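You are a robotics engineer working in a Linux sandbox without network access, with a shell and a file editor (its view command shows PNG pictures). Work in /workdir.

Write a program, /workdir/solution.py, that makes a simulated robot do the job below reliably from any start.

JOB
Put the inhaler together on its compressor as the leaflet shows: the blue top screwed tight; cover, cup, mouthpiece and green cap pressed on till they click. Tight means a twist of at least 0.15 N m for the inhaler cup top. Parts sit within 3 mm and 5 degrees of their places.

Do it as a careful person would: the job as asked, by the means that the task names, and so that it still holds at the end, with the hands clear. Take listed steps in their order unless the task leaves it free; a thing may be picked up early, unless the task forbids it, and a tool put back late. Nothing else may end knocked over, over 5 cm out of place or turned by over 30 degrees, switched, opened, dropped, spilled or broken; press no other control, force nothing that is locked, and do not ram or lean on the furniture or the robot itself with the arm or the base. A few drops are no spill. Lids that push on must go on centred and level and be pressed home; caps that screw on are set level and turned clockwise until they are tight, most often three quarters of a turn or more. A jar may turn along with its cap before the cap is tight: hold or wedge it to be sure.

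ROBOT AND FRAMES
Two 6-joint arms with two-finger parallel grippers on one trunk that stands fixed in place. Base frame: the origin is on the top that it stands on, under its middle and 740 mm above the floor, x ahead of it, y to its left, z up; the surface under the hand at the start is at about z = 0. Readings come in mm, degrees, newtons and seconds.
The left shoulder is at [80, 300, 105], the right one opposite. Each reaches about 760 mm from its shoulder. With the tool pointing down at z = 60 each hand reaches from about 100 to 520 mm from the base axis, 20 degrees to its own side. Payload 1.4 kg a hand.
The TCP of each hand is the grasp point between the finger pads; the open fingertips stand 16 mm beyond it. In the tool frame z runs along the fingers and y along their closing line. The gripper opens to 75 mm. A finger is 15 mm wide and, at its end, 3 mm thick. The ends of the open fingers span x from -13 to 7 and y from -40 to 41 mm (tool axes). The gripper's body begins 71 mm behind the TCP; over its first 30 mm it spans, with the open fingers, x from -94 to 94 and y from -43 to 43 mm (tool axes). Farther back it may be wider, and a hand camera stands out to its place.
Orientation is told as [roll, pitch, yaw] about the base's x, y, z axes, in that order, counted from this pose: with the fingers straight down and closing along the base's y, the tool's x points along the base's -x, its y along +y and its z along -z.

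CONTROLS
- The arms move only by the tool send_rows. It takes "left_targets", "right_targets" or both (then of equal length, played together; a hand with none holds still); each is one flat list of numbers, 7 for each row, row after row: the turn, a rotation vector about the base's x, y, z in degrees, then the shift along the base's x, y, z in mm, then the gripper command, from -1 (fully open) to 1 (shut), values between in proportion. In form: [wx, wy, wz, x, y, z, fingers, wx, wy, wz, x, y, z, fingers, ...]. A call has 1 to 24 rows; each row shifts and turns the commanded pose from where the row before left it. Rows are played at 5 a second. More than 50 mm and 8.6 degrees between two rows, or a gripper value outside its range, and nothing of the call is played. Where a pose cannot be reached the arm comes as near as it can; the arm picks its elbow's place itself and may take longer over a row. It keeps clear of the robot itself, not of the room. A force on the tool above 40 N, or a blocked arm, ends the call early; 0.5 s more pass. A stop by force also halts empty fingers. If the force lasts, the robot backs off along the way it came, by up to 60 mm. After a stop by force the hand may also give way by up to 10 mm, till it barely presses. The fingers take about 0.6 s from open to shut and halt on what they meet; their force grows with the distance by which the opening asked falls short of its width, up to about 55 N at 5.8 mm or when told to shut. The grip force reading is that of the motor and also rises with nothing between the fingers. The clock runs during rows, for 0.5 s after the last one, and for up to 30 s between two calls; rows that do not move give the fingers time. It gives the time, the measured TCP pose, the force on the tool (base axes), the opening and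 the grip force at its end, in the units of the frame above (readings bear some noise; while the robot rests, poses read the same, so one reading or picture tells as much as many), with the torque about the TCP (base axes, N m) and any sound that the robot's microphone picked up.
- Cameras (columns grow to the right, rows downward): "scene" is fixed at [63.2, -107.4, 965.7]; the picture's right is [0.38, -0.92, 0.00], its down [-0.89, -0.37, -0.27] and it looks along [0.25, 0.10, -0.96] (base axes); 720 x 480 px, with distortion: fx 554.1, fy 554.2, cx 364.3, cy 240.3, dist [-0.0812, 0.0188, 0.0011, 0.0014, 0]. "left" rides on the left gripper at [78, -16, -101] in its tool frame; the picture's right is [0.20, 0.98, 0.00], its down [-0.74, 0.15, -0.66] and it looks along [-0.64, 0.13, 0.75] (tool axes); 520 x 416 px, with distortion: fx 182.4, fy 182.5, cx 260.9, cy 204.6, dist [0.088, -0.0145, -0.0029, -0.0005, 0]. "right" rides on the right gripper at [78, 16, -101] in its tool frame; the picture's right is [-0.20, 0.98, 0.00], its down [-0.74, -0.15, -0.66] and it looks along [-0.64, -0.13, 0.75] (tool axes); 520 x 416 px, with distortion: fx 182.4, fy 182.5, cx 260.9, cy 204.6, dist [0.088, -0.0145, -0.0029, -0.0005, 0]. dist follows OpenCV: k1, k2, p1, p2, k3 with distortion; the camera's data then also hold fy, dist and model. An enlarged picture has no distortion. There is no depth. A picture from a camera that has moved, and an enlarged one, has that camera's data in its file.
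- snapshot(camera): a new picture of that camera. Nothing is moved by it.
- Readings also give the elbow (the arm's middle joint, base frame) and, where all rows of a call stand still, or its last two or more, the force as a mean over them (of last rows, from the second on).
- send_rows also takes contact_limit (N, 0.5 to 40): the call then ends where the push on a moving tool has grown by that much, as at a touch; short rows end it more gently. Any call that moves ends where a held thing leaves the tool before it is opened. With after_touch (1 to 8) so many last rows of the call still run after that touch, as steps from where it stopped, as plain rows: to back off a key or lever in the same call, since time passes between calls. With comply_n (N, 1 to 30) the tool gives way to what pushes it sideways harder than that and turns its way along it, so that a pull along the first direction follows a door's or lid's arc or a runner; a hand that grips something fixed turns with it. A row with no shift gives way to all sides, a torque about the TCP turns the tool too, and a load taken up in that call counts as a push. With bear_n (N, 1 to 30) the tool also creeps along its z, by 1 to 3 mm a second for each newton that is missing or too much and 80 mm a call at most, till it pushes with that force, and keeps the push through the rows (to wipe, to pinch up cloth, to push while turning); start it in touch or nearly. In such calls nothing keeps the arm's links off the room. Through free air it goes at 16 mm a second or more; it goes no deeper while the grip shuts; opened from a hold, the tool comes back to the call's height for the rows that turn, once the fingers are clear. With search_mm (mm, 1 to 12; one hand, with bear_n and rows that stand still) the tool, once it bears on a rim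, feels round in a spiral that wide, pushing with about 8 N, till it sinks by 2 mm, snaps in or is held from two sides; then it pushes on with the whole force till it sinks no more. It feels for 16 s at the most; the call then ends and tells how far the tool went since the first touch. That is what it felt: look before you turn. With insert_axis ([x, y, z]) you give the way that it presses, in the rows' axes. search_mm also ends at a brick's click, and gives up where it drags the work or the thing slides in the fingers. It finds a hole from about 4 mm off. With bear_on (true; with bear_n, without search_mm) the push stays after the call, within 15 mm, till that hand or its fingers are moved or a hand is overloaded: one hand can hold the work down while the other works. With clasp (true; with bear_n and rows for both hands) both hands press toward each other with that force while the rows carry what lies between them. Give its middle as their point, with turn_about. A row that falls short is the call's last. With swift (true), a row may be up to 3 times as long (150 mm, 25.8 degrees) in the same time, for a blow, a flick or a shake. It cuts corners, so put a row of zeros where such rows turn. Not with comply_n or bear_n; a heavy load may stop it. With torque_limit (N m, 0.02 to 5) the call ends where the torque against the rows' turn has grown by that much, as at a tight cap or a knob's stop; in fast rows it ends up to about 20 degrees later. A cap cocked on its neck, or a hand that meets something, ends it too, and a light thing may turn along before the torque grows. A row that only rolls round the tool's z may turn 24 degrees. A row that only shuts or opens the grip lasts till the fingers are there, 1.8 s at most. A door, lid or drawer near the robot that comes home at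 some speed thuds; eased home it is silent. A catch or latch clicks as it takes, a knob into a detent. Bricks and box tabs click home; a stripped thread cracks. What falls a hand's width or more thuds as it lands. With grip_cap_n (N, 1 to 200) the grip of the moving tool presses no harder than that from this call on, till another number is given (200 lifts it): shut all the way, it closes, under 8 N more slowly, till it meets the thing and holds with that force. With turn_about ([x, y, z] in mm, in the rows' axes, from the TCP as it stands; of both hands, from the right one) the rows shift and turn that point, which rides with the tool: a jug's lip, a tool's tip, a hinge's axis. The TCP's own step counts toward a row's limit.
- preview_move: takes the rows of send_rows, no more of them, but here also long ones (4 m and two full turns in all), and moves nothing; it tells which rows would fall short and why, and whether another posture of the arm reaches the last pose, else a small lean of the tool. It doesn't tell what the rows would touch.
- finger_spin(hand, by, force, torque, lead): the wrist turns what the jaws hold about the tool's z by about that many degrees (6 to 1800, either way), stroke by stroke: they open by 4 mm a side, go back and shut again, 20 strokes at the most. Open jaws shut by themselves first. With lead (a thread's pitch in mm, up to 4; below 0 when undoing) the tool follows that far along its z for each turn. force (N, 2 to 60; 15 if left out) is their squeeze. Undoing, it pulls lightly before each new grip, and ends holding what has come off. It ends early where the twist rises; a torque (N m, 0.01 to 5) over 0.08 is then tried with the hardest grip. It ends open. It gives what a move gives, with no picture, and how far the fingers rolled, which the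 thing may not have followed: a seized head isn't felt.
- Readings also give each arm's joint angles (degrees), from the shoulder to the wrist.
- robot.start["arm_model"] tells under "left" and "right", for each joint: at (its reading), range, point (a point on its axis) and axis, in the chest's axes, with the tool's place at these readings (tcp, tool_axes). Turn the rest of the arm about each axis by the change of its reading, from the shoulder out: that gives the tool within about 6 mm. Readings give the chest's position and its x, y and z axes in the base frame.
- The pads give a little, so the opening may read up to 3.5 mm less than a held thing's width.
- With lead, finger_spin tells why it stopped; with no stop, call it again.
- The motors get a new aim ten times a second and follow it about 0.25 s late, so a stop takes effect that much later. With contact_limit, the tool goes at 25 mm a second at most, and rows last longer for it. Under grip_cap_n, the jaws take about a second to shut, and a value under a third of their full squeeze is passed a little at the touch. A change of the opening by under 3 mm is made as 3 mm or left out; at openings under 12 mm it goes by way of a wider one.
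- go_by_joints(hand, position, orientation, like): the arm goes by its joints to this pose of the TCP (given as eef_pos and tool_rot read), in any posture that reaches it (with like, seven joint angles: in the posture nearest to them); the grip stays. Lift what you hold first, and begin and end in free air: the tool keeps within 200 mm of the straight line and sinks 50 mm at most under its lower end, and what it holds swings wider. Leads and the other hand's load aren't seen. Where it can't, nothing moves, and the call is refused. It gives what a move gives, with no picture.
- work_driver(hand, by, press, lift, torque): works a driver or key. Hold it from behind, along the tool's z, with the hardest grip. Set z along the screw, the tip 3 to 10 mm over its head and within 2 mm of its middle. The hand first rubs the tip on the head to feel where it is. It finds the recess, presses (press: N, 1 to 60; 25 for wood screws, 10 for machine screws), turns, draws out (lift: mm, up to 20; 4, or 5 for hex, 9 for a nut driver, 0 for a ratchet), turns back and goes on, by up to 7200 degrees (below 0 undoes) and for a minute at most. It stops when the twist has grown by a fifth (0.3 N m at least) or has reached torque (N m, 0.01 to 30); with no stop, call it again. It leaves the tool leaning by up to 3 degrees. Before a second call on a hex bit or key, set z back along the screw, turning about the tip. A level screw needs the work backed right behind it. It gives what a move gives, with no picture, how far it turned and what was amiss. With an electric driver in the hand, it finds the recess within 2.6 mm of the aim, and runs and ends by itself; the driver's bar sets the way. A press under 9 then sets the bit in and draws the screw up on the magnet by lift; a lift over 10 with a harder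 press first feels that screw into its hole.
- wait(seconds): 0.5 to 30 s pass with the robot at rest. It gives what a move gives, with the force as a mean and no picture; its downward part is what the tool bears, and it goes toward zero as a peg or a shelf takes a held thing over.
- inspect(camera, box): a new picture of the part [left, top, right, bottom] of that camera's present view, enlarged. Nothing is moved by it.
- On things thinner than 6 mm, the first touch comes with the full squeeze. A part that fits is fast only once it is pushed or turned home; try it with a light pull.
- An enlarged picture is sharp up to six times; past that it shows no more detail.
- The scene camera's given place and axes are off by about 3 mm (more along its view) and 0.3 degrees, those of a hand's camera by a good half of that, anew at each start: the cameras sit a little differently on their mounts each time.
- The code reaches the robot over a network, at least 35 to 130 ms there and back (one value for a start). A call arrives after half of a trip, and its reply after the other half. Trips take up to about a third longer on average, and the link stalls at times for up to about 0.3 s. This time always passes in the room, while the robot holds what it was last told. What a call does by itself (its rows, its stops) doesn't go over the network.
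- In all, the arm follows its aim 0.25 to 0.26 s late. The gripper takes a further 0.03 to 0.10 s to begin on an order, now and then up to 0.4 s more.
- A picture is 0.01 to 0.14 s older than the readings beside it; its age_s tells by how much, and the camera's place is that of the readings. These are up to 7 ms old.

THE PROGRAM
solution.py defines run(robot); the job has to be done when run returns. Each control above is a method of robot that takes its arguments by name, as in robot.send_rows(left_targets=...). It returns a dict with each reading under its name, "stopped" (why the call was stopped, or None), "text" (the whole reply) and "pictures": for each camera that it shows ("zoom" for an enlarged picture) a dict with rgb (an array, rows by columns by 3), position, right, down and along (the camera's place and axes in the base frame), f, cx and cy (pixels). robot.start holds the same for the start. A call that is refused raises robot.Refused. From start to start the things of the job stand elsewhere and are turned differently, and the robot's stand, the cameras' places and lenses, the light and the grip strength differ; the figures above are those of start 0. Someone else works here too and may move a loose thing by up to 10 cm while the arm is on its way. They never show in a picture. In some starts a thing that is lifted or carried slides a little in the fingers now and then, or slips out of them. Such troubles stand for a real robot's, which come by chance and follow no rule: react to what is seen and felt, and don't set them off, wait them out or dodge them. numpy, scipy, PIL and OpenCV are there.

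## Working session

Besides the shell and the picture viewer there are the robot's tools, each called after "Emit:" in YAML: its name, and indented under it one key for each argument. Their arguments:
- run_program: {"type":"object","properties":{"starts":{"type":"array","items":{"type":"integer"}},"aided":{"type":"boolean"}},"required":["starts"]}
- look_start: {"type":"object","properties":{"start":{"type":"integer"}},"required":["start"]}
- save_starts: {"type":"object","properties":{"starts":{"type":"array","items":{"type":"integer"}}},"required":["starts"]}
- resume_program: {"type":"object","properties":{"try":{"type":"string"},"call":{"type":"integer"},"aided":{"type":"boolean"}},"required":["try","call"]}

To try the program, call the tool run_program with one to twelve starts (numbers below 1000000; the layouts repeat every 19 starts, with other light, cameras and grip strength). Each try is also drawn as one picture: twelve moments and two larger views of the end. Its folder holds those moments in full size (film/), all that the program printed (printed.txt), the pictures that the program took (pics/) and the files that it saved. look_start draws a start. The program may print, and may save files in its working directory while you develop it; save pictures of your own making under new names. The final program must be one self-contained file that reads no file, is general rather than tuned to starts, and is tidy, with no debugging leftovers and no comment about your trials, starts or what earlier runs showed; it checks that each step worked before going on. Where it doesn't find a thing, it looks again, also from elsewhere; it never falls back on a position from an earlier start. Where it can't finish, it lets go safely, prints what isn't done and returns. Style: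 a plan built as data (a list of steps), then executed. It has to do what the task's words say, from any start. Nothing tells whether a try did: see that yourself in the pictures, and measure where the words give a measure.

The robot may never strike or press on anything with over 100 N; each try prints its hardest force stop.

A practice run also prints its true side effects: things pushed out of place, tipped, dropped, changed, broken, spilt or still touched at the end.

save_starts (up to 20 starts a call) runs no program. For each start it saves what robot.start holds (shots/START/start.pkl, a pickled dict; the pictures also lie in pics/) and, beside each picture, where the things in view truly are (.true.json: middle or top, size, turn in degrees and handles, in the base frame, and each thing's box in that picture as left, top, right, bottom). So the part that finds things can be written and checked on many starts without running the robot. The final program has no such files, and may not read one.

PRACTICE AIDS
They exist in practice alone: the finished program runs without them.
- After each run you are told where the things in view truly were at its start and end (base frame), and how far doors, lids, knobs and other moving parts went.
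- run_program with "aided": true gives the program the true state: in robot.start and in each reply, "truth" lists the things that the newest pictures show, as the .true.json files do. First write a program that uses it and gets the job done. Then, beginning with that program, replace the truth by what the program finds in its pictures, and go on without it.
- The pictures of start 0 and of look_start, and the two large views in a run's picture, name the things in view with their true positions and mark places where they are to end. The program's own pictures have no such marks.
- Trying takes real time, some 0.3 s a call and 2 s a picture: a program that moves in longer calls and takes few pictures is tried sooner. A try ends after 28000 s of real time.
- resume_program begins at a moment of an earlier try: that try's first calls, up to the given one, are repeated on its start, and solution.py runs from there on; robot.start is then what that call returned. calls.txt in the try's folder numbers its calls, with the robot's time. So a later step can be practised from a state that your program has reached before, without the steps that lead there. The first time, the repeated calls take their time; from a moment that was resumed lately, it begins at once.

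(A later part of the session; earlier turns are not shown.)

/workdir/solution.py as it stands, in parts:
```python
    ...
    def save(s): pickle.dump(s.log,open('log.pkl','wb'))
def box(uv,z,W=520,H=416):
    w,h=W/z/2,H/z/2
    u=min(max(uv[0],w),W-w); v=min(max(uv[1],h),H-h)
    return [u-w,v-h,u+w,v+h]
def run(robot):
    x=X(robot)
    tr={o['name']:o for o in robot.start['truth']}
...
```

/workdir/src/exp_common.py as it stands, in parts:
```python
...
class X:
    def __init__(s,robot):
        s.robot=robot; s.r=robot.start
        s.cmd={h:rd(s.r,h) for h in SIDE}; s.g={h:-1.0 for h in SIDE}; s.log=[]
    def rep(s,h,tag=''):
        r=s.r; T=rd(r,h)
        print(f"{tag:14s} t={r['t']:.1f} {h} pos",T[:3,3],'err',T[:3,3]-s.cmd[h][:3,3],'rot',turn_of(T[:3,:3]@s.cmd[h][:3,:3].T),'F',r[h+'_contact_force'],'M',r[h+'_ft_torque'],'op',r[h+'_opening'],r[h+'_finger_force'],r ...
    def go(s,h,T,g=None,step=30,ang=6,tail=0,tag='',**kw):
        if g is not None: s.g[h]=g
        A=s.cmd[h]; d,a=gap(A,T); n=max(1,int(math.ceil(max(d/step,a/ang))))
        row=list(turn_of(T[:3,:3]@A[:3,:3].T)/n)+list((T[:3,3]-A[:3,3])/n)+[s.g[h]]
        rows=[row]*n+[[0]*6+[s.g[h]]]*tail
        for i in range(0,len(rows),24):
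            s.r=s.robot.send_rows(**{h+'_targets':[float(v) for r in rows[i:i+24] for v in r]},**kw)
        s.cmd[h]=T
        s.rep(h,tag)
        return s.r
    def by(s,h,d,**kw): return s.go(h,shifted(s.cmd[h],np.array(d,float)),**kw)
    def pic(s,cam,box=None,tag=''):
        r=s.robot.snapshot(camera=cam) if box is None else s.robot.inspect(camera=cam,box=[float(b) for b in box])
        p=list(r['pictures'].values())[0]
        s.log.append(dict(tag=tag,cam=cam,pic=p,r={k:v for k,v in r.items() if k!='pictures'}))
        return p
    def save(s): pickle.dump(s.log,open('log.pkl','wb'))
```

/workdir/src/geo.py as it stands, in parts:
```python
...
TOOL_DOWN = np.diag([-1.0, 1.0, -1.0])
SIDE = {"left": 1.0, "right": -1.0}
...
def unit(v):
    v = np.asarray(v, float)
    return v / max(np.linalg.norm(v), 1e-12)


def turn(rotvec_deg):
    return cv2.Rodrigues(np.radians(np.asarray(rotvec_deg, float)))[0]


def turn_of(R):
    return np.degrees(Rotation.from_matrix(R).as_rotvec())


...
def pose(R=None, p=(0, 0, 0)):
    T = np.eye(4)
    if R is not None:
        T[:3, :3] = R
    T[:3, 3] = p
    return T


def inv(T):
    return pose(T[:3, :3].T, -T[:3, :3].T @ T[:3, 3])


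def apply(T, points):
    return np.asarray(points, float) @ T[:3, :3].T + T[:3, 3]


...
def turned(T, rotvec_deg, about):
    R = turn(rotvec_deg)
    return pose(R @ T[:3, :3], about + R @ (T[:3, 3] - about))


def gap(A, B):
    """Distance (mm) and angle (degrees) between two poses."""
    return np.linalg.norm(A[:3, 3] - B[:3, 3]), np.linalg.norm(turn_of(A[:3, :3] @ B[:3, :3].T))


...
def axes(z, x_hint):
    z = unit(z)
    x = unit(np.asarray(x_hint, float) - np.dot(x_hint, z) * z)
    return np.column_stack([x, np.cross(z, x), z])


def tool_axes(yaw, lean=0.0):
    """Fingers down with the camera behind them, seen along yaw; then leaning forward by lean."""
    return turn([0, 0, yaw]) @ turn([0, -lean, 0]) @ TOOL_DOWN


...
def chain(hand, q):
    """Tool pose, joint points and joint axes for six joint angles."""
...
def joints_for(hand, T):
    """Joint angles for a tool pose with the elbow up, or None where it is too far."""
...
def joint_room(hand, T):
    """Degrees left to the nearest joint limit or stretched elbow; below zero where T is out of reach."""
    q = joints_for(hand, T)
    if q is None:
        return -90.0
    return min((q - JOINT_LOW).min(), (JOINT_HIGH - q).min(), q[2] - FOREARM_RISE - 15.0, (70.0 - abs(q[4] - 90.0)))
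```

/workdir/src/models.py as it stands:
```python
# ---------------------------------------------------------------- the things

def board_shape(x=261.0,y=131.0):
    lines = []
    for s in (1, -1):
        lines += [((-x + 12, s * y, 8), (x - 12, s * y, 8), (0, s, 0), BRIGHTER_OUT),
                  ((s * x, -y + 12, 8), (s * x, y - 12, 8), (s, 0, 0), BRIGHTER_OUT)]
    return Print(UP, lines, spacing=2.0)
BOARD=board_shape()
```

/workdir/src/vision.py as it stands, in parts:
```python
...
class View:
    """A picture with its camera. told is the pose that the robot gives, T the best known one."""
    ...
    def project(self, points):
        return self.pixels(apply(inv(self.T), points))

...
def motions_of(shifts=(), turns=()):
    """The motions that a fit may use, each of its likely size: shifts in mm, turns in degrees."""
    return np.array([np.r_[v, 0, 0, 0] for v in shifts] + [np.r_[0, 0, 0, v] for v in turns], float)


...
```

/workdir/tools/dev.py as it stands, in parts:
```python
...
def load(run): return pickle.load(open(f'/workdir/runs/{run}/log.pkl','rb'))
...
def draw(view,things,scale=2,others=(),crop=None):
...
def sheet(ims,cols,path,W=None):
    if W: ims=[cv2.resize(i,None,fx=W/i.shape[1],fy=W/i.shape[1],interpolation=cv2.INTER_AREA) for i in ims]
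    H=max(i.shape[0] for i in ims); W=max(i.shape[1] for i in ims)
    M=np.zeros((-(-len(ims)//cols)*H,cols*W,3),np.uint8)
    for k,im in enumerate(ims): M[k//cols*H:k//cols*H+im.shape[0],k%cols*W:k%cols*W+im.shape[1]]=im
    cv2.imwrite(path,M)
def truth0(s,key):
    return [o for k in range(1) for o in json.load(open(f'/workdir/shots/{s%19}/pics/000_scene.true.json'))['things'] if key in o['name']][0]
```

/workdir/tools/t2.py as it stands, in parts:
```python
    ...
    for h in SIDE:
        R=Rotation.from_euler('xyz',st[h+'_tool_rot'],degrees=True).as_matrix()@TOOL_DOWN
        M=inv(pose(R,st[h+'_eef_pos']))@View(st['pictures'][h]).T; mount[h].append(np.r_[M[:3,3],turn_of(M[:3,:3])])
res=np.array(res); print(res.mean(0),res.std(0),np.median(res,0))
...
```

```bash
cd /workdir; sed -i 's/x=261.0,y=131.0/x=260.0,y=130.0/' src/models.py; cat >> tools/dev.py <<'EOF'
MOUNT0={'left':pose(turn([-34.37,-27.96,74.68]),[77.6,-16.3,-101.6]),'right':pose(turn([-29.52,-36.27,96.82]),[77.7,16.1,-101.7])}
EOF
cat > tools/t1.py <<'EOF'
exec(open('tools/dev.py').read())
ims=[]
for s in (0,17):
    L=load(f'004_start{s}'); b=truth0(s,'board')
    B=pose(turn([0,0,b['yaw']]),b['centre'][:2]+[0])
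    v=View(L[0]['pic']); t=time.time()
    f=fit([(v,BOARD,B,1)],motions_of(np.eye(3)*5,np.eye(3)*[.3,.3,1]),B[:3,3])
    print('scene',(f.move@B)[:3,3]-B[:3,3],turn_of(f.move[:3,:3]),f.support,f.count,time.time()-t)
    B=turned(B,[0,0,turn_of(f.move[:3,:3])[2]],B[:3,3])
    for i,l in enumerate(L):
        if l['cam']=='scene' or 'dist' not in l['pic']: continue
        v=View(l['pic']); Tt=v.T@inv(MOUNT0[l['cam']]); tcp=Tt[:3,3]
        f=fit([(v,BOARD,B,1)],motions_of(np.eye(3)*7,np.eye(3)*2.5),tcp,searches=3)
        E=inv(f.move); v.T=E@v.T; q=joints_for(l['cam'],Tt); q2=joints_for(l['cam'],E@Tt)
        print(i,l['cam'][0],q.round(0),(apply(E,tcp)-tcp).round(1),(q2-q).round(1),round(f.support,2),f.count,np.sqrt(np.diag(f.spread)).round(1)[:3].max())
        if i%12==9: ims.append(draw(v,[(BOARD,B)],1.4))
sheet(ims,4,'pics/a.png',390)
EOF
python3 tools/t1.py | tr -s ' ' | cut -c1-130
```

```text
scene [-0.89 -2.18 -4.52] [-0.05 0.03 0.16] 0.8644725808820329 184 0.016649961471557617
9 l [ 40. 40. 42. 74. 80. -24.] [ 1.8 -0.1 0.8] [ 0.4 -1.3 2.2 -1.8 0.9 -2.8] 0.47 66 6.7
11 l [42. 22. 78. 41. 90. -0.] [-1.1 0.7 -2.1] [ 0.5 -1.2 2.5 -2.2 0.8 -2.5] 0.29 56 6.7
13 l [ 44. 39. 43. 74. 101. 24.] [ 0.7 -0.5 1.1] [ 0.3 0.3 -0.7 0.1 0.4 -2.6] 0.49 66 6.5
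15 l [ 67. 11. 103. 58. 86. -23.] [ 5.9 -4.6 -1.2] [-1.9 2.1 -2.4 1.3 -3.4 -4.5] 0.57 98 6.3
17 l [ 67. 3. 108. 44. 90. -0.] [-3.8 0.4 1.1] [ 2. -0.7 0.5 -0.1 2.5 -1.8] 0.52 106 6.7
19 l [ 66. 9. 104. 57. 94. 23.] [-2.5 1.8 -1.4] [ 1.2 -1.2 1.7 -1.4 1.1 -2.4] 0.52 138 5.7
21 l [ 23. 9. 99. 62. 87. -23.] [ 1.5 -3.7 -0.2] [ 1.3 -0.8 1. -1.6 1.1 -1.5] 0.57 116 2.5
23 l [ 22. 3. 104. 49. 89. -1.] [ 1.5 -4.3 0.9] [ 1.2 0.1 -0.1 -0.6 0.9 -1.7] 0.49 81 5.3
25 l [ 21. 8. 101. 62. 94. 23.] [ 1.9 -4.6 -0.2] [ 1.3 0.3 -0.3 -0.6 0.9 -1.4] 0.55 72 6.1
27 l [ 38. 5. 107. 60. 86. -23.] [ 2.5 -1.4 1. ] [ 0.1 -1.3 1.2 -1.8 -0.2 -2.3] 0.6 155 2.4
29 l [ 37. -3. 112. 47. 90. -1.] [-0.3 -4.5 -0.4] [ 1.7 -0.4 0.7 -1.4 1.4 -1.9] 0.62 112 2.5
31 l [ 36. 3. 108. 59. 94. 23.] [-0.5 -9.9 -2.5] [ 3.3 1.2 -0.7 -0.6 2.9 -0. ] 0.6 129 2.6
33 l [ 11. -13. 124. 60. 86. -23.] [ 1.4 -2.9 0. ] [ 1.7 -1.3 1. -1.3 0.9 -1.3] 0.65 151 3.8
35 l [ 10. -21. 127. 50. 90. -1.] [ 1.1 -2.8 2.1] [ 1.5 -0.6 0.1 -0.5 1. -1.3] 0.56 85 6.7
37 l [ 9. -14. 126. 59. 93. 23.] [-0. -3.5 0.5] [ 1.8 -0.9 0.5 -0.8 0.7 -1.1] 0.71 74 5.3
39 r [ 39. 29. 60. 68. 101. 25.] [ 1.1 -0.5 0.2] [ 0.7 1.8 -3. 2.1 1.3 -3.8] 0.56 67 6.7
41 r [38. 14. 88. 39. 91. 1.] [-1.4 -0.8 -3.1] [ 1. -0.1 0.7 -0.3 1.6 -3.6] 0.49 63 6.8
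43 r [ 36. 29. 60. 67. 80. -24.] [-0.5 1.5 -5.7] [ 1. -1.2 3.3 -2.6 1.3 -3.3] 0.63 89 4.0
45 r [67. 16. 95. 60. 94. 23.] [ 2.9 -0.6 0.4] [ 0.3 1. -1.3 1. 0.6 -4.4] 0.51 133 5.3
47 r [ 68. 9. 101. 46. 91. 0.] [ 5. -0.4 -0.6] [ 0.2 0.8 -0.9 0.6 1. -4.4] 0.65 104 6.5
49 r [ 68. 14. 97. 59. 86. -24.] [ 5.3 0.7 -1.8] [ 0.1 0.4 0. -0.3 0.8 -4.5] 0.65 99 5.8
51 r [ 41. 8. 100. 63. 94. 23.] [ 1.9 1.8 -3. ] [ 1.2 0.9 -0.4 -0.5 1.3 -3.9] 0.55 121 2.1
53 r [ 41. 1. 105. 50. 91. 0.] [ 4.2 1.1 -2.4] [ 1. 0.9 -0.3 -0.6 1.6 -3.8] 0.52 126 2.3
55 r [ 43. 7. 101. 62. 87. -23.] [ 5.4 1.5 -2.1] [ 0.6 0.8 -0.4 -0.5 1.1 -4. ] 0.49 139 5.2
57 r [14. 10. 97. 64. 93. 23.] [ 0.3 1.2 -0.1] [ 1.1 1.2 -1.3 1. 0.8 -3.5] 0.64 55 5.7
59 r [ 14. 4. 101. 50. 90. 0.] [ 0.8 -0.7 0.8] [ 0.8 0.6 -0.9 0.9 1.1 -3.4] 0.45 62 5.9
61 r [ 15. 10. 97. 63. 86. -23.] [1.5 1.4 0. ] [ 1.4 0. 0. -0.2 1.5 -3.1] 0.5 99 4.9
63 r [24. 15. 86. 69. 93. 23.] [ 1. 1.8 -0.2] [ 1.2 1.4 -1.8 1.2 1.3 -3.1] 0.53 70 5.6
65 r [25. 10. 95. 51. 91. 1.] [ 2.3 2.4 -0.3] [ 1.4 1.3 -1.6 1. 1.9 -3.2] 0.48 75 4.6
67 r [ 26. 16. 85. 69. 86. -23.] [ 1.6 2.6 -2. ] [ 1.4 -0.3 0.9 -1.2 1.6 -3.1] 0.5 115 3.8
scene [-1.94 -1.8 7.98] [-0. -0.08 -0.28] 0.9367391494360788 184 0.01584911346435547
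9 l [ 45. 17. 78. 62. 80. -24.] [-0.4 0.6 -1. ] [ 0.5 -1.1 1.8 -1.7 1.6 1.5] 0.9 101 3.6
11 l [ 47. 4. 100. 38. 90. -1.] [-10.9 -0.4 -13.6] [-0.4 -1.8 5.3 -4. -4. -0.4] 0.69 87 6.4
13 l [ 49. 17. 78. 62. 100. 24.] [-10.7 0.2 -13. ] [-0.3 -2.8 6.6 -4.6 -3.7 -1.2] 0.67 86 6.4
15 l [ 39. -6. 116. 62. 87. -22.] [-1.1 -1.9 -2. ] [ 1.9 -0.7 1.1 -1.4 2.7 2.6] 0.57 177 2.7
17 l [ 38. -14. 120. 50. 90. -0.] [-2.1 -0.5 -0.3] [ 1.1 -1.6 1.6 -1.4 1.7 1.6] 0.67 159 2.4
19 l [ 36. -8. 118. 60. 94. 23.] [-1. -2.2 -0.1] [ 1.4 -1.1 1. -1. 1.6 2. ] 0.61 134 3.7
21 l [ 35. 7. 97. 67. 87. -23.] [-0.9 -1.4 0.3] [ 0.9 -0.9 1. -1.1 1.6 1.7] 0.64 154 1.7
23 l [ 34. 1. 104. 50. 90. -0.] [-1.4 -0.8 -0. ] [ 0.7 -1.1 1.4 -1.3 1.2 1.2] 0.57 97 3.9
25 l [33. 7. 96. 67. 94. 23.] [ -7.9 -1.2 -11.6] [1.5 1.1 1.4 0.4 2. 4.5] 0.64 88 6.3
27 l [-13. -21. 130. 62. 87. -22.] [-0.9 1.9 0.9] [-0.3 -1. 0.4 -0.3 0.5 0.6] 0.53 84 5.4
29 l [-15. -29. 132. 53. 90. -1.] [0.8 0.4 1.6] [ 0.1 -0.6 0.1 -0.3 0.4 1. ] 0.98 48 6.8
31 l [-17. -22. 131. 61. 93. 22.] [0.6 1.3 1. ] [-0.5 -0.5 0.1 -0.2 -0.1 0.4] 0.98 35 6.8
33 r [ 49. 19. 76. 62. 101. 25.] [-1.2 0.2 -1.1] [-0.2 -1.8 3. -2.7 -0.7 1. ] 0.63 84 6.4
35 r [47. 6. 99. 37. 90. 0.] [-12.8 2.5 -14.7] [-0.6 -2.8 7.5 -6.7 -5.4 0. ] 0.66 87 5.6
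37 r [ 46. 19. 76. 62. 79. -25.] [-2.2 3.2 -1.6] [ 0.3 -1.3 2.4 -2.7 -0.3 1.5] 0.92 100 3.7
39 r [27. 48. 40. 82. 93. 23.] [ 0.5 2.3 -2.1] [-0.3 -2.1 4.3 -3.5 -1.1 1. ] 0.93 55 6.1
41 r [27. 39. 55. 62. 90. 0.] [ 0.4 -0. 0.2] [-0.1 -0.4 0.8 -0.8 0.1 1.6] 0.91 50 7.0
43 r [ 28. 47. 41. 81. 86. -24.] [-0.7 0.2 0.1] [-0.2 -2.5 4.5 -3.4 -0.3 1.7] 0.94 72 6.9
45 r [ 41. -2. 115. 58. 94. 22.] [-0.4 3.7 -2.1] [ 0.3 -1.3 1.7 -2.3 -0.1 1.8] 0.6 148 3.1
47 r [ 42. -9. 119. 46. 90. -0.] [-0.7 3.5 0.1] [ 0.4 -1. 1.2 -1.8 0.1 1.7] 0.57 150 2.2
49 r [ 43. -3. 116. 57. 86. -24.] [0.2 6. 1.3] [ 0.4 0.6 -0.9 -0.2 -0.3 2. ] 0.4 155 3.6
51 r [ 7. 9. 104. 59. 94. 23.] [2. 3.3 1.1] [-0. -0.6 0.5 -0.9 -0.7 1.5] 0.73 47 5.8
53 r [ 8. 3. 107. 45. 91. 1.] [2. 0.4 2.2] [-0.6 -0.4 0.2 -0.7 -0.9 1.2] 0.73 48 5.7
55 r [ 9. 8. 104. 58. 86. -23.] [1.7 0.3 2. ] [-0.6 -0.4 -0. -0.4 -0.9 1. ] 0.63 87 5.8
57 r [ 26. 7. 108. 56. 93. 23.] [ 0.8 2.1 -0.2] [-0.6 -1.3 1.6 -2. -1.2 1.4] 0.5 78 6.2
59 r [ 27. -1. 113. 43. 91. 0.] [ 8.3 1.8 -1.6] [-0.7 1.3 -0.9 -1. -0.3 1.8] 0.41 86 4.4
61 r [ 28. 5. 110. 55. 86. -24.] [ 1.3 3. -0.4] [-0.1 -0.6 0.7 -1.5 -0.5 1.6] 0.58 160 1.8
```

```bash
cd /workdir; python3 - <<'EOF'
s=open('src/exp_common.py').read()
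s=s.replace("s.log.append(dict(tag=tag,cam=cam,pic=p,r={k:v for k,v in r.items() if k!='pictures'}))","s.log.append(dict(tag=tag,cam=cam,pic=p,r={k:v for k,v in {**s.r,**r}.items() if k!='pictures'}))")
s+='''
def box(uv,z,W=520,H=416):
    w,h=W/z/2,H/z/2
    u=min(max(uv[0],w),W-w); v=min(max(uv[1],h),H-h)
    return [u-w,v-h,u+w,v+h]
'''
open('src/exp_common.py','w').write(s)
EOF
cat > src/e3.py <<'EOF'
def run(robot):
    x=X(robot)
    park={h:pose(tool_axes(70*s,10),(130,490*s,150)) for h,s in SIDE.items()}
    for h in SIDE: x.by(h,[-60,0,20]); x.go(h,park[h],tag='park')
    for h,s in SIDE.items():
        x.go(h,pose(tool_axes(0,20),(300,300*s,200)))
        x.go(h,pose(tool_axes(-55*s,80),(330,-70*s,330)),tail=3)
        v=View(x.pic('scene'))
        for roll in (0,90,-90):
            T=pose(tool_axes(-55*s,80)@turn([0,0,roll]),(330,-70*s,330))
            x.go(h,T,tail=3)
            x.pic('scene',box(v.project(apply(T,[-10,0,-90])),2.2,720,480),tag=f'roll{roll}')
        x.go(h,pose(tool_axes(0,20),(300,300*s,200)))
        x.go(h,pose(tool_axes(0,-20),(250,300*s,70)))
        for g in (-1,0,1):
            x.by(h,[0,0,0],g=g,tail=5); x.pic(h,tag=f'g{g}'); x.pic(h,[130,150,390,358],tag=f'g{g}')
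        x.go(h,park[h],g=-1,tag='park')
    x.save()
EOF
cat src/geo.py src/vision.py src/exp_common.py src/e3.py > solution.py
```

```text
(no output)
```

Emit:
run_program:
  starts: [3]

```text
start 3: the program ran to its end; ended at 81 s after 48 calls; force stops 0; side effects: none; picture: runs/005_start3/film.png
truly, at the start (base frame, mm): inhaler compressor middle [339.0, -90.0, 49.0], turned -90.0 degrees; felt air filter middle [226.0, 105.0, 19.0], turned -16.0 degrees; mist jet cone middle [437.0, -48.0, 31.0], turned 152.0 degrees; air filter cover middle [225.0, -162.0, 21.0], turned -70.0 degrees; inhaler medicine cup middle [216.0, -48.0, 27.0], turned -64.0 degrees; inhaler cup top middle [437.0, -353.0, 29.0], turned 173.0 degrees; inhaler mouthpiece middle [442.0, -280.0, 20.0], turned 113.0 degrees; air valve cap middle [116.0, 164.0, 7.0], turned 158.0 degrees; blue work board middle [339.0, -90.0, 11.0], turned -90.0 degrees; inhaler leaflet middle [602.0, -31.0, 133.0], turned -88.0 degrees
truly, at the end (base frame, mm): inhaler compressor middle [339.0, -90.0, 49.0], turned -90.0 degrees; felt air filter middle [226.0, 105.0, 19.0], turned -16.0 degrees; mist jet cone middle [437.0, -48.0, 31.0], turned 152.0 degrees; air filter cover middle [225.0, -162.0, 21.0], turned -70.0 degrees; inhaler medicine cup middle [216.0, -48.0, 27.0], turned -64.0 degrees; inhaler cup top middle [437.0, -353.0, 29.0], turned 173.0 degrees; inhaler mouthpiece middle [442.0, -280.0, 20.0], turned 113.0 degrees; air valve cap middle [116.0, 164.0, 7.0], turned 158.0 degrees
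  0.84] F [0.2, -0.6, 2.9] M [-0.08, 0.0, 0.03] op 74.9 0.0 
               t=34.2 left pos [251.1 297.6  74.3] err [ 1.1 -2.4  4.3] rot [-0.19 -0.6   0.17] F [0.7, -0.1, 1.6] M [-0.02, 0.04, 0.05] op 74.9 0.0 
               t=36.0 left pos [251.  297.6  74.2] err [ 1.  -2.4  4.2] rot [-0.19 -0.6   0.27] F [0.7, 0.1, 0.7] M [0.01, 0.06, 0.06] op 74.9 0.1 
               t=38.1 left pos [250.9 298.   74.2] err [ 0.9 -2.   4.2] rot [-0.28 -0.5   0.2 ] F [0.2, -0.1, 1.0] M [0.0, 0.05, 0.04] op 38.0 0.2 
               t=40.1 left pos [250.8 297.5  74.1] err [ 0.8 -2.5  4.1] rot [-0.19 -0.5  -0.03] F [0.9, -0.4, 1.9] M [-0.06, 0.03, 0.02] op 0.0 45.7 
park           t=43.6 left pos [128.6 483.7 146.1] err [-1.4 -6.3 -3.9] rot [-0.86  1.15  0.03] F [0.4, -1.6, -1.3] M [-0.01, 0.02, 0.03] op 74.9 0.1 
               t=46.7 right pos [ 293.9 -299.6  196.4] err [-6.1  0.4 -3.6] rot [ 0.67  0.99 -1.07] F [-2.7, -1.0, -3.1] M [0.04, 0.03, -0.06] op 74.9 0.0 
               t=50.7 right pos [331.6  63.7 321.1] err [ 1.6 -6.3 -8.9] rot [-1.08  1.55 -1.36] F [-1.1, -2.5, -2.3] M [-0.05, 0.09, -0.03] op 74.9 0.0 
               t=52.1 right pos [331.5  63.8 321.4] err [ 1.5 -6.2 -8.6] rot [-1.    1.49 -1.35] F [-1.6, -3.5, -2.8] M [-0.01, 0.09, -0.08] op 74.9 0.0 
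               t=56.4 right pos [330.8  72.7 326. ] err [ 0.8  2.7 -4. ] rot [-1.27  0.28 -0.01] F [1.8, 2.5, 1.6] M [-0.08, -0.01, 0.0] op 74.9 0.0 
               t=64.2 right pos [332.4  71.1 325.1] err [ 2.4  1.1 -4.9] rot [-0.64  1.18  0.01] F [2.6, 3.2, 2.5] M [-0.04, 0.05, -0.03] op 74.9 0.0 
               t=69.7 right pos [ 303.3 -301.9  199.8] err [ 3.3 -1.9 -0.2] rot [-1.12 -0.7  -0.12] F [-2.9, 1.0, -3.0] M [-0.03, -0.04, -0.04] op 74.9 0.2 
               t=71.6 right pos [ 252.  -300.4   75.6] err [ 2.  -0.4  5.6] rot [-0.66 -0.8   0.43] F [0.5, 0.5, 1.2] M [-0.03, 0.07, -0.01] op 74.9 0.2 
               t=73.4 right pos [ 251.6 -300.7   74.9] err [ 1.6 -0.7  4.9] rot [-0.66 -0.6   0.44] F [-2.3, 0.9, 1.0] M [-0.03, 0.06, 0.01] op 74.9 0.1 
               t=75.5 right pos [ 251.6 -300.7   74.8] err [ 1.6 -0.7  4.8] rot [-0.66 -0.5   0.44] F [-1.6, 0.3, 1.1] M [-0.02, 0.05, 0.03] op 38.0 0.0 
               t=77.5 right pos [ 251.5 -300.6   74.8] err [ 1.5 -0.6  4.8] rot [-0.56 -0.5   0.3 ] F [-1.5, 0.4, 1.4] M [-0.04, 0.01, 0.06] op 0.0 45.6 
park           t=80.8 right pos [ 128.1 -485.   149.1] err [-1.9  5.  -0.9] rot [ 0.79  1.34 -0.46] F [0.0, 1.8, -2.1] M [0.05, 0.03, -0.02] op 74.9 0.1
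```

```bash
cd /workdir; cat >> tools/dev.py <<'EOF'
def rd(r,h):
    return pose(Rotation.from_euler('xyz',r[h+'_tool_rot'],degrees=True).as_matrix()@TOOL_DOWN,r[h+'_eef_pos'])
def ortho(v,T,ax,rng,s,off=0,grid=20,gain=1.0):
    """resample view on the plane of frame T spanned by axes ax; rng=(a0,a1,b0,b1)"""
    a=np.arange(rng[0],rng[1],1/s); b=np.arange(rng[3],rng[2],-1/s); A,B=np.meshgrid(a,b)
    P=np.full(A.shape+(3,),float(off)); P[...,ax[0]]=A; P[...,ax[1]]=B
    uv=v.project(apply(T,P)).astype(np.float32)
    im=cv2.remap(v.rgb[...,::-1].copy(),uv[...,0],uv[...,1],cv2.INTER_CUBIC)
    if gain!=1: im=(255*(im/255.)**(1/gain)).astype(np.uint8)
    ov=im.copy()
    for g in range(int(math.ceil(rng[0]/grid))*grid,int(rng[1]),grid):
        c=int((g-rng[0])*s); cv2.line(ov,(c,0),(c,im.shape[0]),(0,255,255),1); cv2.putText(im,str(g),(c+1,10),0,0.35,(0,0,255))
    for g in range(int(math.ceil(rng[2]/grid))*grid,int(rng[3]),grid):
        c=int((rng[3]-g)*s); cv2.line(ov,(0,c),(im.shape[1],c),(0,255,255),1); cv2.putText(im,str(g),(1,c-1),0,0.35,(0,0,255))
    return cv2.addWeighted(im,0.72,ov,0.28,0)
EOF
cat > tools/t3.py <<'EOF'
exec(open('tools/dev.py').read())
L=load('005_start3'); ims=[]
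for i,ax in ((1,(1,2)),(2,(0,2)),(3,(0,2))):
    l=L[i]; T=rd(l['r'],'left'); v=View(l['pic']); print(apply(inv(T),v.eye))
    ims.append(ortho(v,T,ax,(-110,110,-260,30),2.3,off=-30 if i==1 else 0,gain=1.8))
sheet(ims,3,'pics/a.png')
sheet([cv2.resize((255*(L[i]['pic']['rgb'][...,::-1]/255.)**0.6).astype(np.uint8),None,fx=1.5,fy=1.5) for i in (4,8)],2,'pics/b.png')
for i,l in enumerate(L):
    if l['cam']!='scene' and 'dist' in l['pic']:
        M=inv(rd(l['r'],l['cam']))@View(l['pic']).T; print(i,M[:3,3],turn_of(M[:3,:3]))
EOF
python3 tools/t3.py
```

```text
[-612.03 -305.35 -392.71]
[-310.15  610.32 -392.62]
[ 295.67 -614.52 -395.73]
4 [  77.45  -16.92 -101.69] [-34.2  -27.99  74.79]
6 [  77.6   -16.96 -101.54] [-34.27 -28.04  74.78]
8 [  77.55  -16.92 -101.59] [-34.22 -28.04  74.74]
14 [  78.35   15.8  -101.85] [-29.36 -36.29  96.9 ]
16 [  78.53   15.8  -101.71] [-29.45 -36.32  96.91]
18 [  78.46   15.81 -101.7 ] [-29.39 -36.36  96.8 ]
```

View /workdir/pics/a.png

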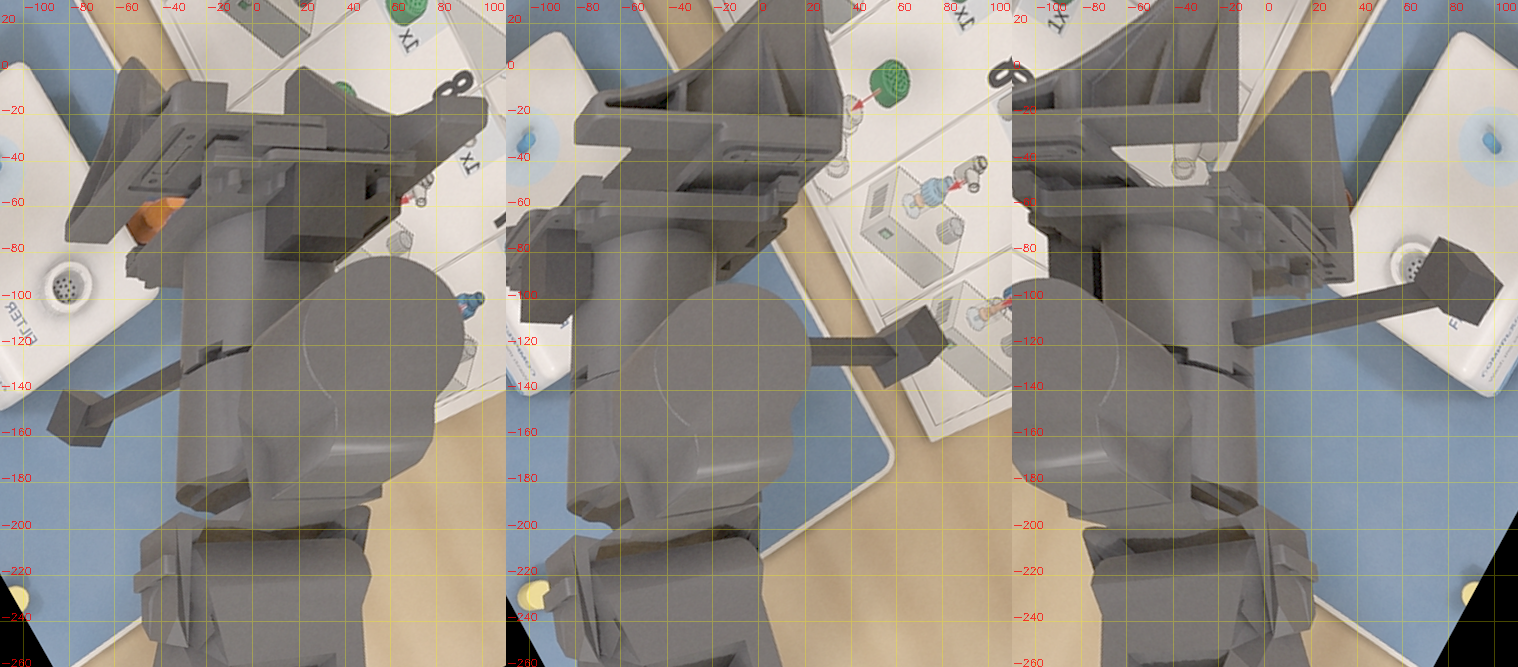

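View /workdir/pics/b.png

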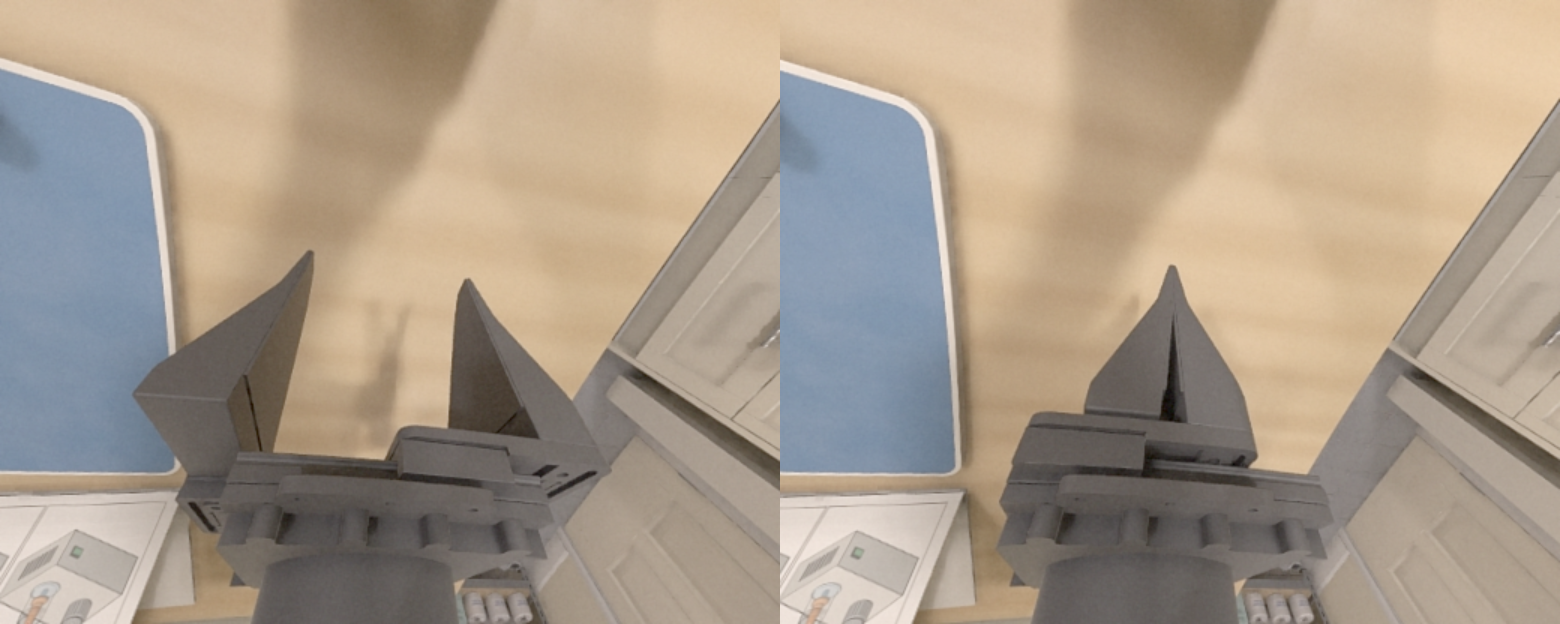

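```bash
cd /workdir; python3 - <<'EOF'
s=open('src/exp_common.py').read()
s=s.replace("s.log=[]","s.log=[]; s.moves=[]").replace("        s.rep(h,tag)\n","        s.moves.append(dict(h=h,cmd=T,tag=tag,r={k:v for k,v in s.r.items() if k not in('pictures','text')}))\n        if tag: s.rep(h,tag)\n")
s=s.replace("def save(s): pickle.dump(s.log,open('log.pkl','wb'))","def save(s): pickle.dump(s.log,open('log.pkl','wb')); pickle.dump(s.moves,open('moves.pkl','wb'))")
open('src/exp_common.py','w').write(s)
EOF
cat > src/e3.py <<'EOF'
def run(robot):
    x=X(robot)
    park={h:pose(tool_axes(70*s,10),(130,490*s,150)) for h,s in SIDE.items()}
    for h in SIDE: x.by(h,[-60,0,20]); x.go(h,park[h])
    v=View(x.pic('scene'))
    for h,s in SIDE.items():
        x.go(h,pose(tool_axes(0,20),(300,300*s,200)))
        if h=='left':
          p=np.array([250,-130,330.]); sight=unit(v.eye-p-[0,70,0]); z=unit(np.cross(sight,[1,0,0])*-1); 
          for k,R in enumerate((axes(z,-sight),axes(z,np.cross(z,sight)),axes(z,-np.cross(z,sight)))):
            T=pose(R,p); print(joints_for(h,T))
            if joint_room(h,T)<1: continue
            x.go(h,T,tail=3)
            x.pic('scene',box(v.project(apply(T,[-10,0,-80])),2.2,720,480),tag=f'v{k}')
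            x.pic('scene',box(v.project(apply(T,[-10,0,-25])),5,720,480),tag=f'v{k}')
        T0=pose(tool_axes(-45*s,35),(330,10*s,170)); x.go(h,T0,tail=3)
        q0=joints_for(h,T0)
        for j in range(6):
            amp=[.4,.4,.4,1,1,1][j]
            for k in (1,2,3,4,5,4,3,2,1,0,-1,-2,-3,-4,-3,-2,-1,0):
                q=q0.copy(); q[j]+=amp*k
                x.go(h,chain(h,q)[0],tail=2); x.moves[-1]['j']=j
                if k in(5,-4): x.pic(h,tag=f'j{j}')
        x.go(h,pose(tool_axes(0,20),(300,300*s,200)))
        x.go(h,park[h],g=-1)
    x.save()
EOF
cat src/geo.py src/vision.py src/exp_common.py src/e3.py > solution.py
```

```text
(no output)
```

Emit:
run_program:
  starts: [3]

```text
start 3: the program ran to its end; ended at 295 s after 264 calls; force stops 0; side effects: none; picture: runs/006_start3/film.png
truly, at the start (base frame, mm): inhaler compressor middle [339.0, -90.0, 49.0], turned -90.0 degrees; felt air filter middle [226.0, 105.0, 19.0], turned -16.0 degrees; mist jet cone middle [437.0, -48.0, 31.0], turned 152.0 degrees; air filter cover middle [225.0, -162.0, 21.0], turned -70.0 degrees; inhaler medicine cup middle [216.0, -48.0, 27.0], turned -64.0 degrees; inhaler cup top middle [437.0, -353.0, 29.0], turned 173.0 degrees; inhaler mouthpiece middle [442.0, -280.0, 20.0], turned 113.0 degrees; air valve cap middle [116.0, 164.0, 7.0], turned 158.0 degrees; blue work board middle [339.0, -90.0, 11.0], turned -90.0 degrees; inhaler leaflet middle [602.0, -31.0, 133.0], turned -88.0 degrees
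truly, at the end (base frame, mm): inhaler compressor middle [339.0, -90.0, 49.0], turned -90.0 degrees; felt air filter middle [226.0, 105.0, 19.0], turned -16.0 degrees; mist jet cone middle [437.0, -48.0, 31.0], turned 152.0 degrees; air filter cover middle [225.0, -162.0, 21.0], turned -70.0 degrees; inhaler medicine cup middle [216.0, -48.0, 27.0], turned -64.0 degrees; inhaler cup top middle [437.0, -353.0, 29.0], turned 173.0 degrees; inhaler mouthpiece middle [442.0, -280.0, 20.0], turned 113.0 degrees; air valve cap middle [116.0, 164.0, 7.0], turned 158.0 degrees
[ 56.86  -7.18 113.22 -19.47  56.91 -23.64]
[ 48.87   1.16 110.17 -25.15  48.93  66.99]
[  60.44   -6.96  126.5   -32.83   60.48 -113.89]
```

```bash
cd /workdir; cat > tools/t3.py <<'EOF'
exec(open('tools/dev.py').read())
L=load('006_start3'); ims=[]
for i,ax in ((1,(1,2)),(3,(0,2)),(5,(0,2))):
    l=L[i]; T=rd(l['r'],'left'); v=View(l['pic']); print(apply(inv(T),v.eye))
    ims.append(ortho(v,T,ax,(-110,110,-230,30),2.3,off=-40 if i==1 else 0,gain=1.8))
ims2=[]
for i,ax,off in ((2,(1,2),-5),(4,(0,2),-38),(6,(0,2),38)):
    l=L[i]; T=rd(l['r'],'left'); v=View(l['pic'])
    off*=np.sign(apply(inv(T),v.eye)[1])*np.sign(off) if i>2 else 1
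    ims2.append(ortho(v,T,ax,(-85,25,-80,25) if i>2 else (-20,90,-80,25),4.6,off=off,gain=1.8,grid=10))
cv2.imwrite('pics/a.png',np.vstack([np.hstack(ims)[:,:1518],np.hstack(ims2)[:,:1518]]))
M=pickle.load(open('runs/006_start3/moves.pkl','rb'))
def jac(h,q):
    T,P,A=chain(h,q); return np.vstack([np.cross(A,T[:3,3]-P).T/1000,A.T])
for h in SIDE:
    E=[];TAU=[]
    for j in range(6):
        ms=[m for m in M if m['h']==h and m.get('j')==j]
        e=np.array([joints_for(h,m['cmd'])-joints_for(h,rd(m['r'],h)) for m in ms])
        print(h,j,e[:,j].round(2))
        for m,ee in zip(ms,e):
            q=joints_for(h,rd(m['r'],h)); E.append(ee); TAU.append(jac(h,q).T@np.r_[m['r'][h+'_mean force'],m['r'][h+'_ft_torque']])
    E=np.radians(E);TAU=np.array(TAU)
    for j in range(6):
        k=np.polyfit(E[:,j],TAU[:,j],1); print('  K',j,k,np.std(TAU[:,j]-np.polyval(k,E[:,j])).round(3))
EOF
python3 tools/t3.py | tr -s ' '
```

```text
[-755.54 -12.11 -85.37]
[ -10.02 -740.4 -68.76]
[ 576.24 -466.61 -81.94]
left 0 [-1.52 -1.27 -0.98 -1. -0.89 -1.22 -1.4 -1.76 -1.97 -2.07 -2.2 -2.28 -2.25 -2.29 -1.96 -1.68 -1.42 -1.2 ]
left 1 [5.38 5.8 6.14 6.52 7. 6.6 6.22 5.82 5.43 5. 4.54 4.16 3.82 3.41 3.82 4.24 4.65 5.05]
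left 2 [-23.82 -23.48 -23.17 -23.68 -23.9 -24.31 -24.67 -25. -25. -25.17 -24.74 -24.68 -24.49 -24.45 -24.07 -23.68 -23.32 -23.02]
left 3 [72.25 71.78 71.97 70.94 70.6 69.7 69.38 70.4 70.42 70.98 70.81 71.13 71.82 71.45 72.34 73.27 73.26 72.76]
left 4 [40.29 41.29 41.96 42.81 43.49 42.5 41.49 40.6 39.53 38.78 38.07 37.18 36.45 35.57 36.47 37.52 38.42 39.4 ]Traceback (most recent call last):
  File "/workdir/tools/t3.py", line 22, in <module>
    q=joints_for(h,rd(m['r'],h)); E.append(ee); TAU.append(jac(h,q).T@np.r_[m['r'][h+'_mean force'],m['r'][h+'_ft_torque']])
                                                                            ~~~~~~^^^^^^^^^^^^^^^^^
KeyError: 'left_mean force'
```

View /workdir/pics/a.png

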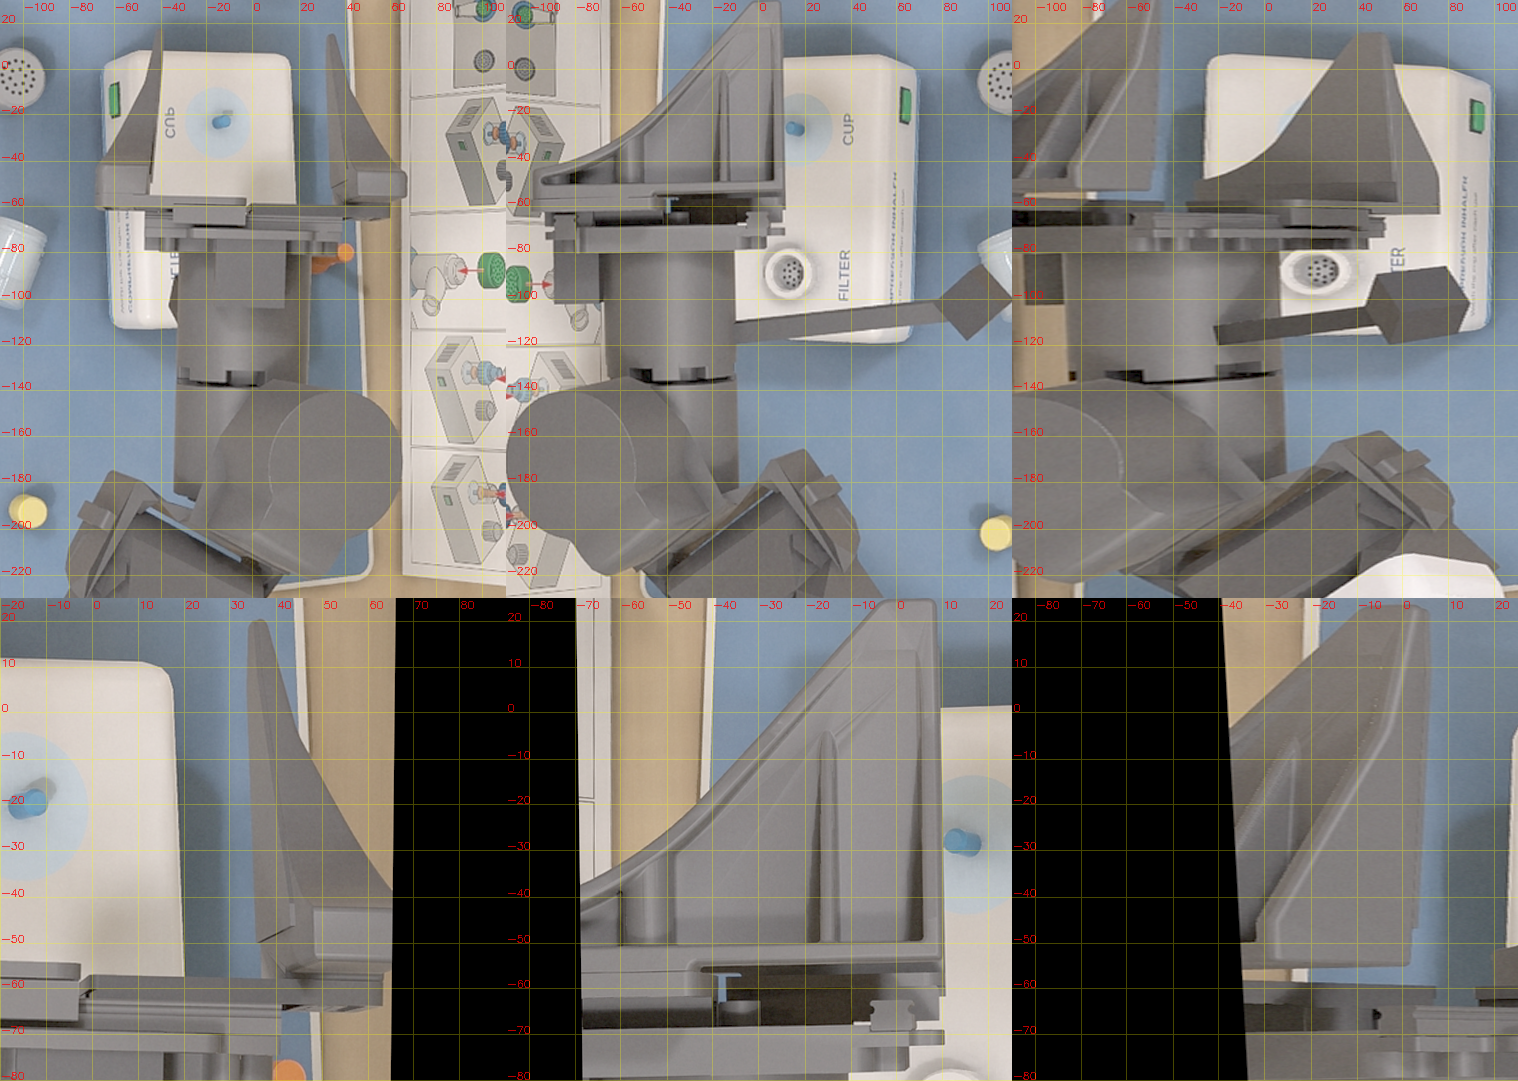

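```bash
cd /workdir; cat > tools/t4.py <<'EOF'
exec(open('tools/dev.py').read())
M=pickle.load(open('runs/006_start3/moves.pkl','rb'))
def jac(h,q):
    T,P,A=chain(h,q); return np.vstack([np.cross(A,T[:3,3]-P).T/1000,A.T])
for m in M[:12]: print(m['h'],gap(m['cmd'],rd(m['r'],m['h'])),m['r']['stopped'],joints_for(m['h'],m['cmd']),m['r'][m['h']+'_joint angles'])
for h in ['right']:
    E=[];TAU=[]
    for j in range(6):
        ms=[m for m in M if m['h']==h and m.get('j')==j]
        e=np.array([joints_for(h,m['cmd'])-joints_for(h,rd(m['r'],h)) for m in ms])
        print(h,j,e[:,j].round(2))
        for m,ee in zip(ms,e):
            q=joints_for(h,rd(m['r'],h)); E.append(ee); TAU.append(jac(h,q).T@np.r_[m['r'].get(h+'_mean force',m['r'][h+'_contact_force']),m['r'][h+'_ft_torque']])
    E=np.radians(E);TAU=np.array(TAU)
    for j in range(6):
        k=np.polyfit(E[:,j],TAU[:,j],1); print('  K',j,k,np.std(TAU[:,j]-np.polyval(k,E[:,j])).round(3))
    print(np.degrees(E[:18]).round(2).T)
EOF
python3 tools/t4.py | tr -s ' ' | sed 's/np.float64//g'
```

```text
left ((3.9000000000000123), (0.2236067750451301)) None [ 0.64 11.38 90.01 79.3 89.29 0.84] [0.8, 12.1, 0.0, 89.4, 79.0, 89.3, 0.8]
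left ((7.142128534267619), (1.3937428308978774)) None [-69.79 -14.45 110.57 73.88 90.04 0.21] [-69.6, -14.9, 0.0, 111.4, 74.7, 90.8, 0.6]
right ((5.426785420486032), (0.2999999999999998)) None [ 0.58 12.14 87.55 81.5 89.38 0.88] [0.5, 13.0, 0.0, 86.4, 81.4, 89.4, 0.8]
right ((8.544588931013594), (1.5804910975204993)) None [-69.79 -14.45 110.57 73.88 90.04 0.21] [-69.9, -15.0, 0.0, 111.5, 74.8, 90.9, 0.5]
left ((7.134423592694777), (1.6488746757144472)) None [ -0. -13.23 98.8 74.44 90. 0. ] [0.0, -13.8, 0.0, 99.5, 75.3, 89.5, 1.2]
left ((10.542770034483368), (2.109696775643455)) None [ 56.86 -7.18 113.22 -19.47 56.91 -23.64] [56.6, -7.8, 0.0, 114.6, -18.8, 57.9, -23.1]
left ((8.328265125462828), (0.7422734089785528)) None [ 48.87 1.16 110.17 -25.15 48.93 66.99] [49.4, 0.4, 0.0, 109.4, -23.9, 49.7, 66.5]
left ((5.908468498688977), (128.9721490860252)) None [ 60.44 -6.96 126.5 -32.83 60.48 -113.89] [49.2, 2.1, 0.0, 115.5, -30.0, 49.2, 117.1]
left ((222.22803603506017), (110.0084091127465)) None [47.41 5.1 93.18 46.74 91.38 1.97] [49.1, 1.2, 0.0, 116.3, -26.3, 51.4, 117.3]
left ((219.80578378892318), (110.19865845197216)) None [47.81 5.1 93.18 46.74 91.38 1.97] [49.3, 1.1, 0.0, 116.5, -26.2, 51.9, 117.4]
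left ((217.37542854050523), (110.30513813628987)) None [48.21 5.1 93.18 46.74 91.38 1.97] [49.5, 1.1, 0.0, 116.5, -25.7, 51.9, 117.4]
left ((216.03467172737786), (110.37196469122823)) None [48.61 5.1 93.18 46.74 91.38 1.97] [49.6, 1.1, 0.0, 116.5, -25.6, 51.9, 117.4]
right 0 [ 0.46 0.41 0.39 0.62 0.32 0.14 -0.15 -0.16 -0.14 -0.15 -0.28 -0.23 -0.11 -0.18 0.15 0.31 0.61 0.46]
right 1 [ 0.86 1.02 0.77 1.14 0.72 0.3 -0.1 -0.42 -0.84 -1.14 -1.54 -1.15 -1.48 -1.31 -0.91 -0.51 -0.23 0.24]
right 2 [ 0.31 0.61 0.6 0.71 0.8 0.4 0.01 -0.37 -0.86 -1.14 -0.9 -1.01 -0.6 -0.91 -0.45 -0.07 0.28 0.64]
right 3 [ 0.55 0.74 0.86 0.93 0.78 -0.22 -1.25 -1.12 -1.32 -0.8 -0.68 -1.06 -1. -0.86 0.14 0.87 0.9 0.77]
right 4 [ 0.63 0.67 0.69 0.68 0.7 -0.22 -0.51 -0.5 -0.46 -0.73 -0.69 -0.36 -0.53 -0.58 0.3 0.75 0.8 0.36]
right 5 [ 0.65 0.89 0.79 0.67 0.77 -0.23 -0.46 -0.62 -0.5 -0.66 -0.51 -0.73 -0.42 -0.73 0.23 0.85 0.67 0.73]
 K 0 [-37.83 0.08] 0.098
 K 1 [-2.59 0.08] 0.378
 K 2 [-91.02 0.15] 0.392
 K 3 [-29.84 0.01] 0.4
 K 4 [-2.81 0.02] 0.059
 K 5 [-3.72 0.01] 0.029
[[ 0.46 0.41 0.39 0.62 0.32 0.14 -0.15 -0.16 -0.14 -0.15 -0.28 -0.23 -0.11 -0.18 0.15 0.31 0.61 0.46]
 [ 1.02 0.83 0.79 0.79 0.77 0.71 0.69 0.65 0.65 0.66 0.69 0.7 0.63 0.58 0.6 0.58 0.56 0.66]
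 [-0.94 -0.71 -0.61 -0.64 -0.58 -0.55 -0.5 -0.42 -0.41 -0.43 -0.51 -0.46 -0.4 -0.33 -0.32 -0.3 -0.26 -0.41]
 [-1.19 -1.13 -1.09 -1.06 -0.99 -0.97 -1. -1.04 -1.04 -0.93 -0.89 -0.95 -0.93 -0.96 -0.98 -0.99 -1.01 -0.86]
 [-0.21 -0.18 -0.2 -0.18 -0.18 -0.12 -0.11 -0.06 -0.11 -0.12 -0.23 -0.26 -0.2 -0.23 -0.22 -0.24 -0.18 -0.22]
 [-0.39 -0.35 -0.36 -0.34 -0.33 -0.23 -0.23 -0.15 -0.22 -0.23 -0.25 -0.29 -0.19 -0.25 -0.22 -0.26 -0.18 -0.21]]
```

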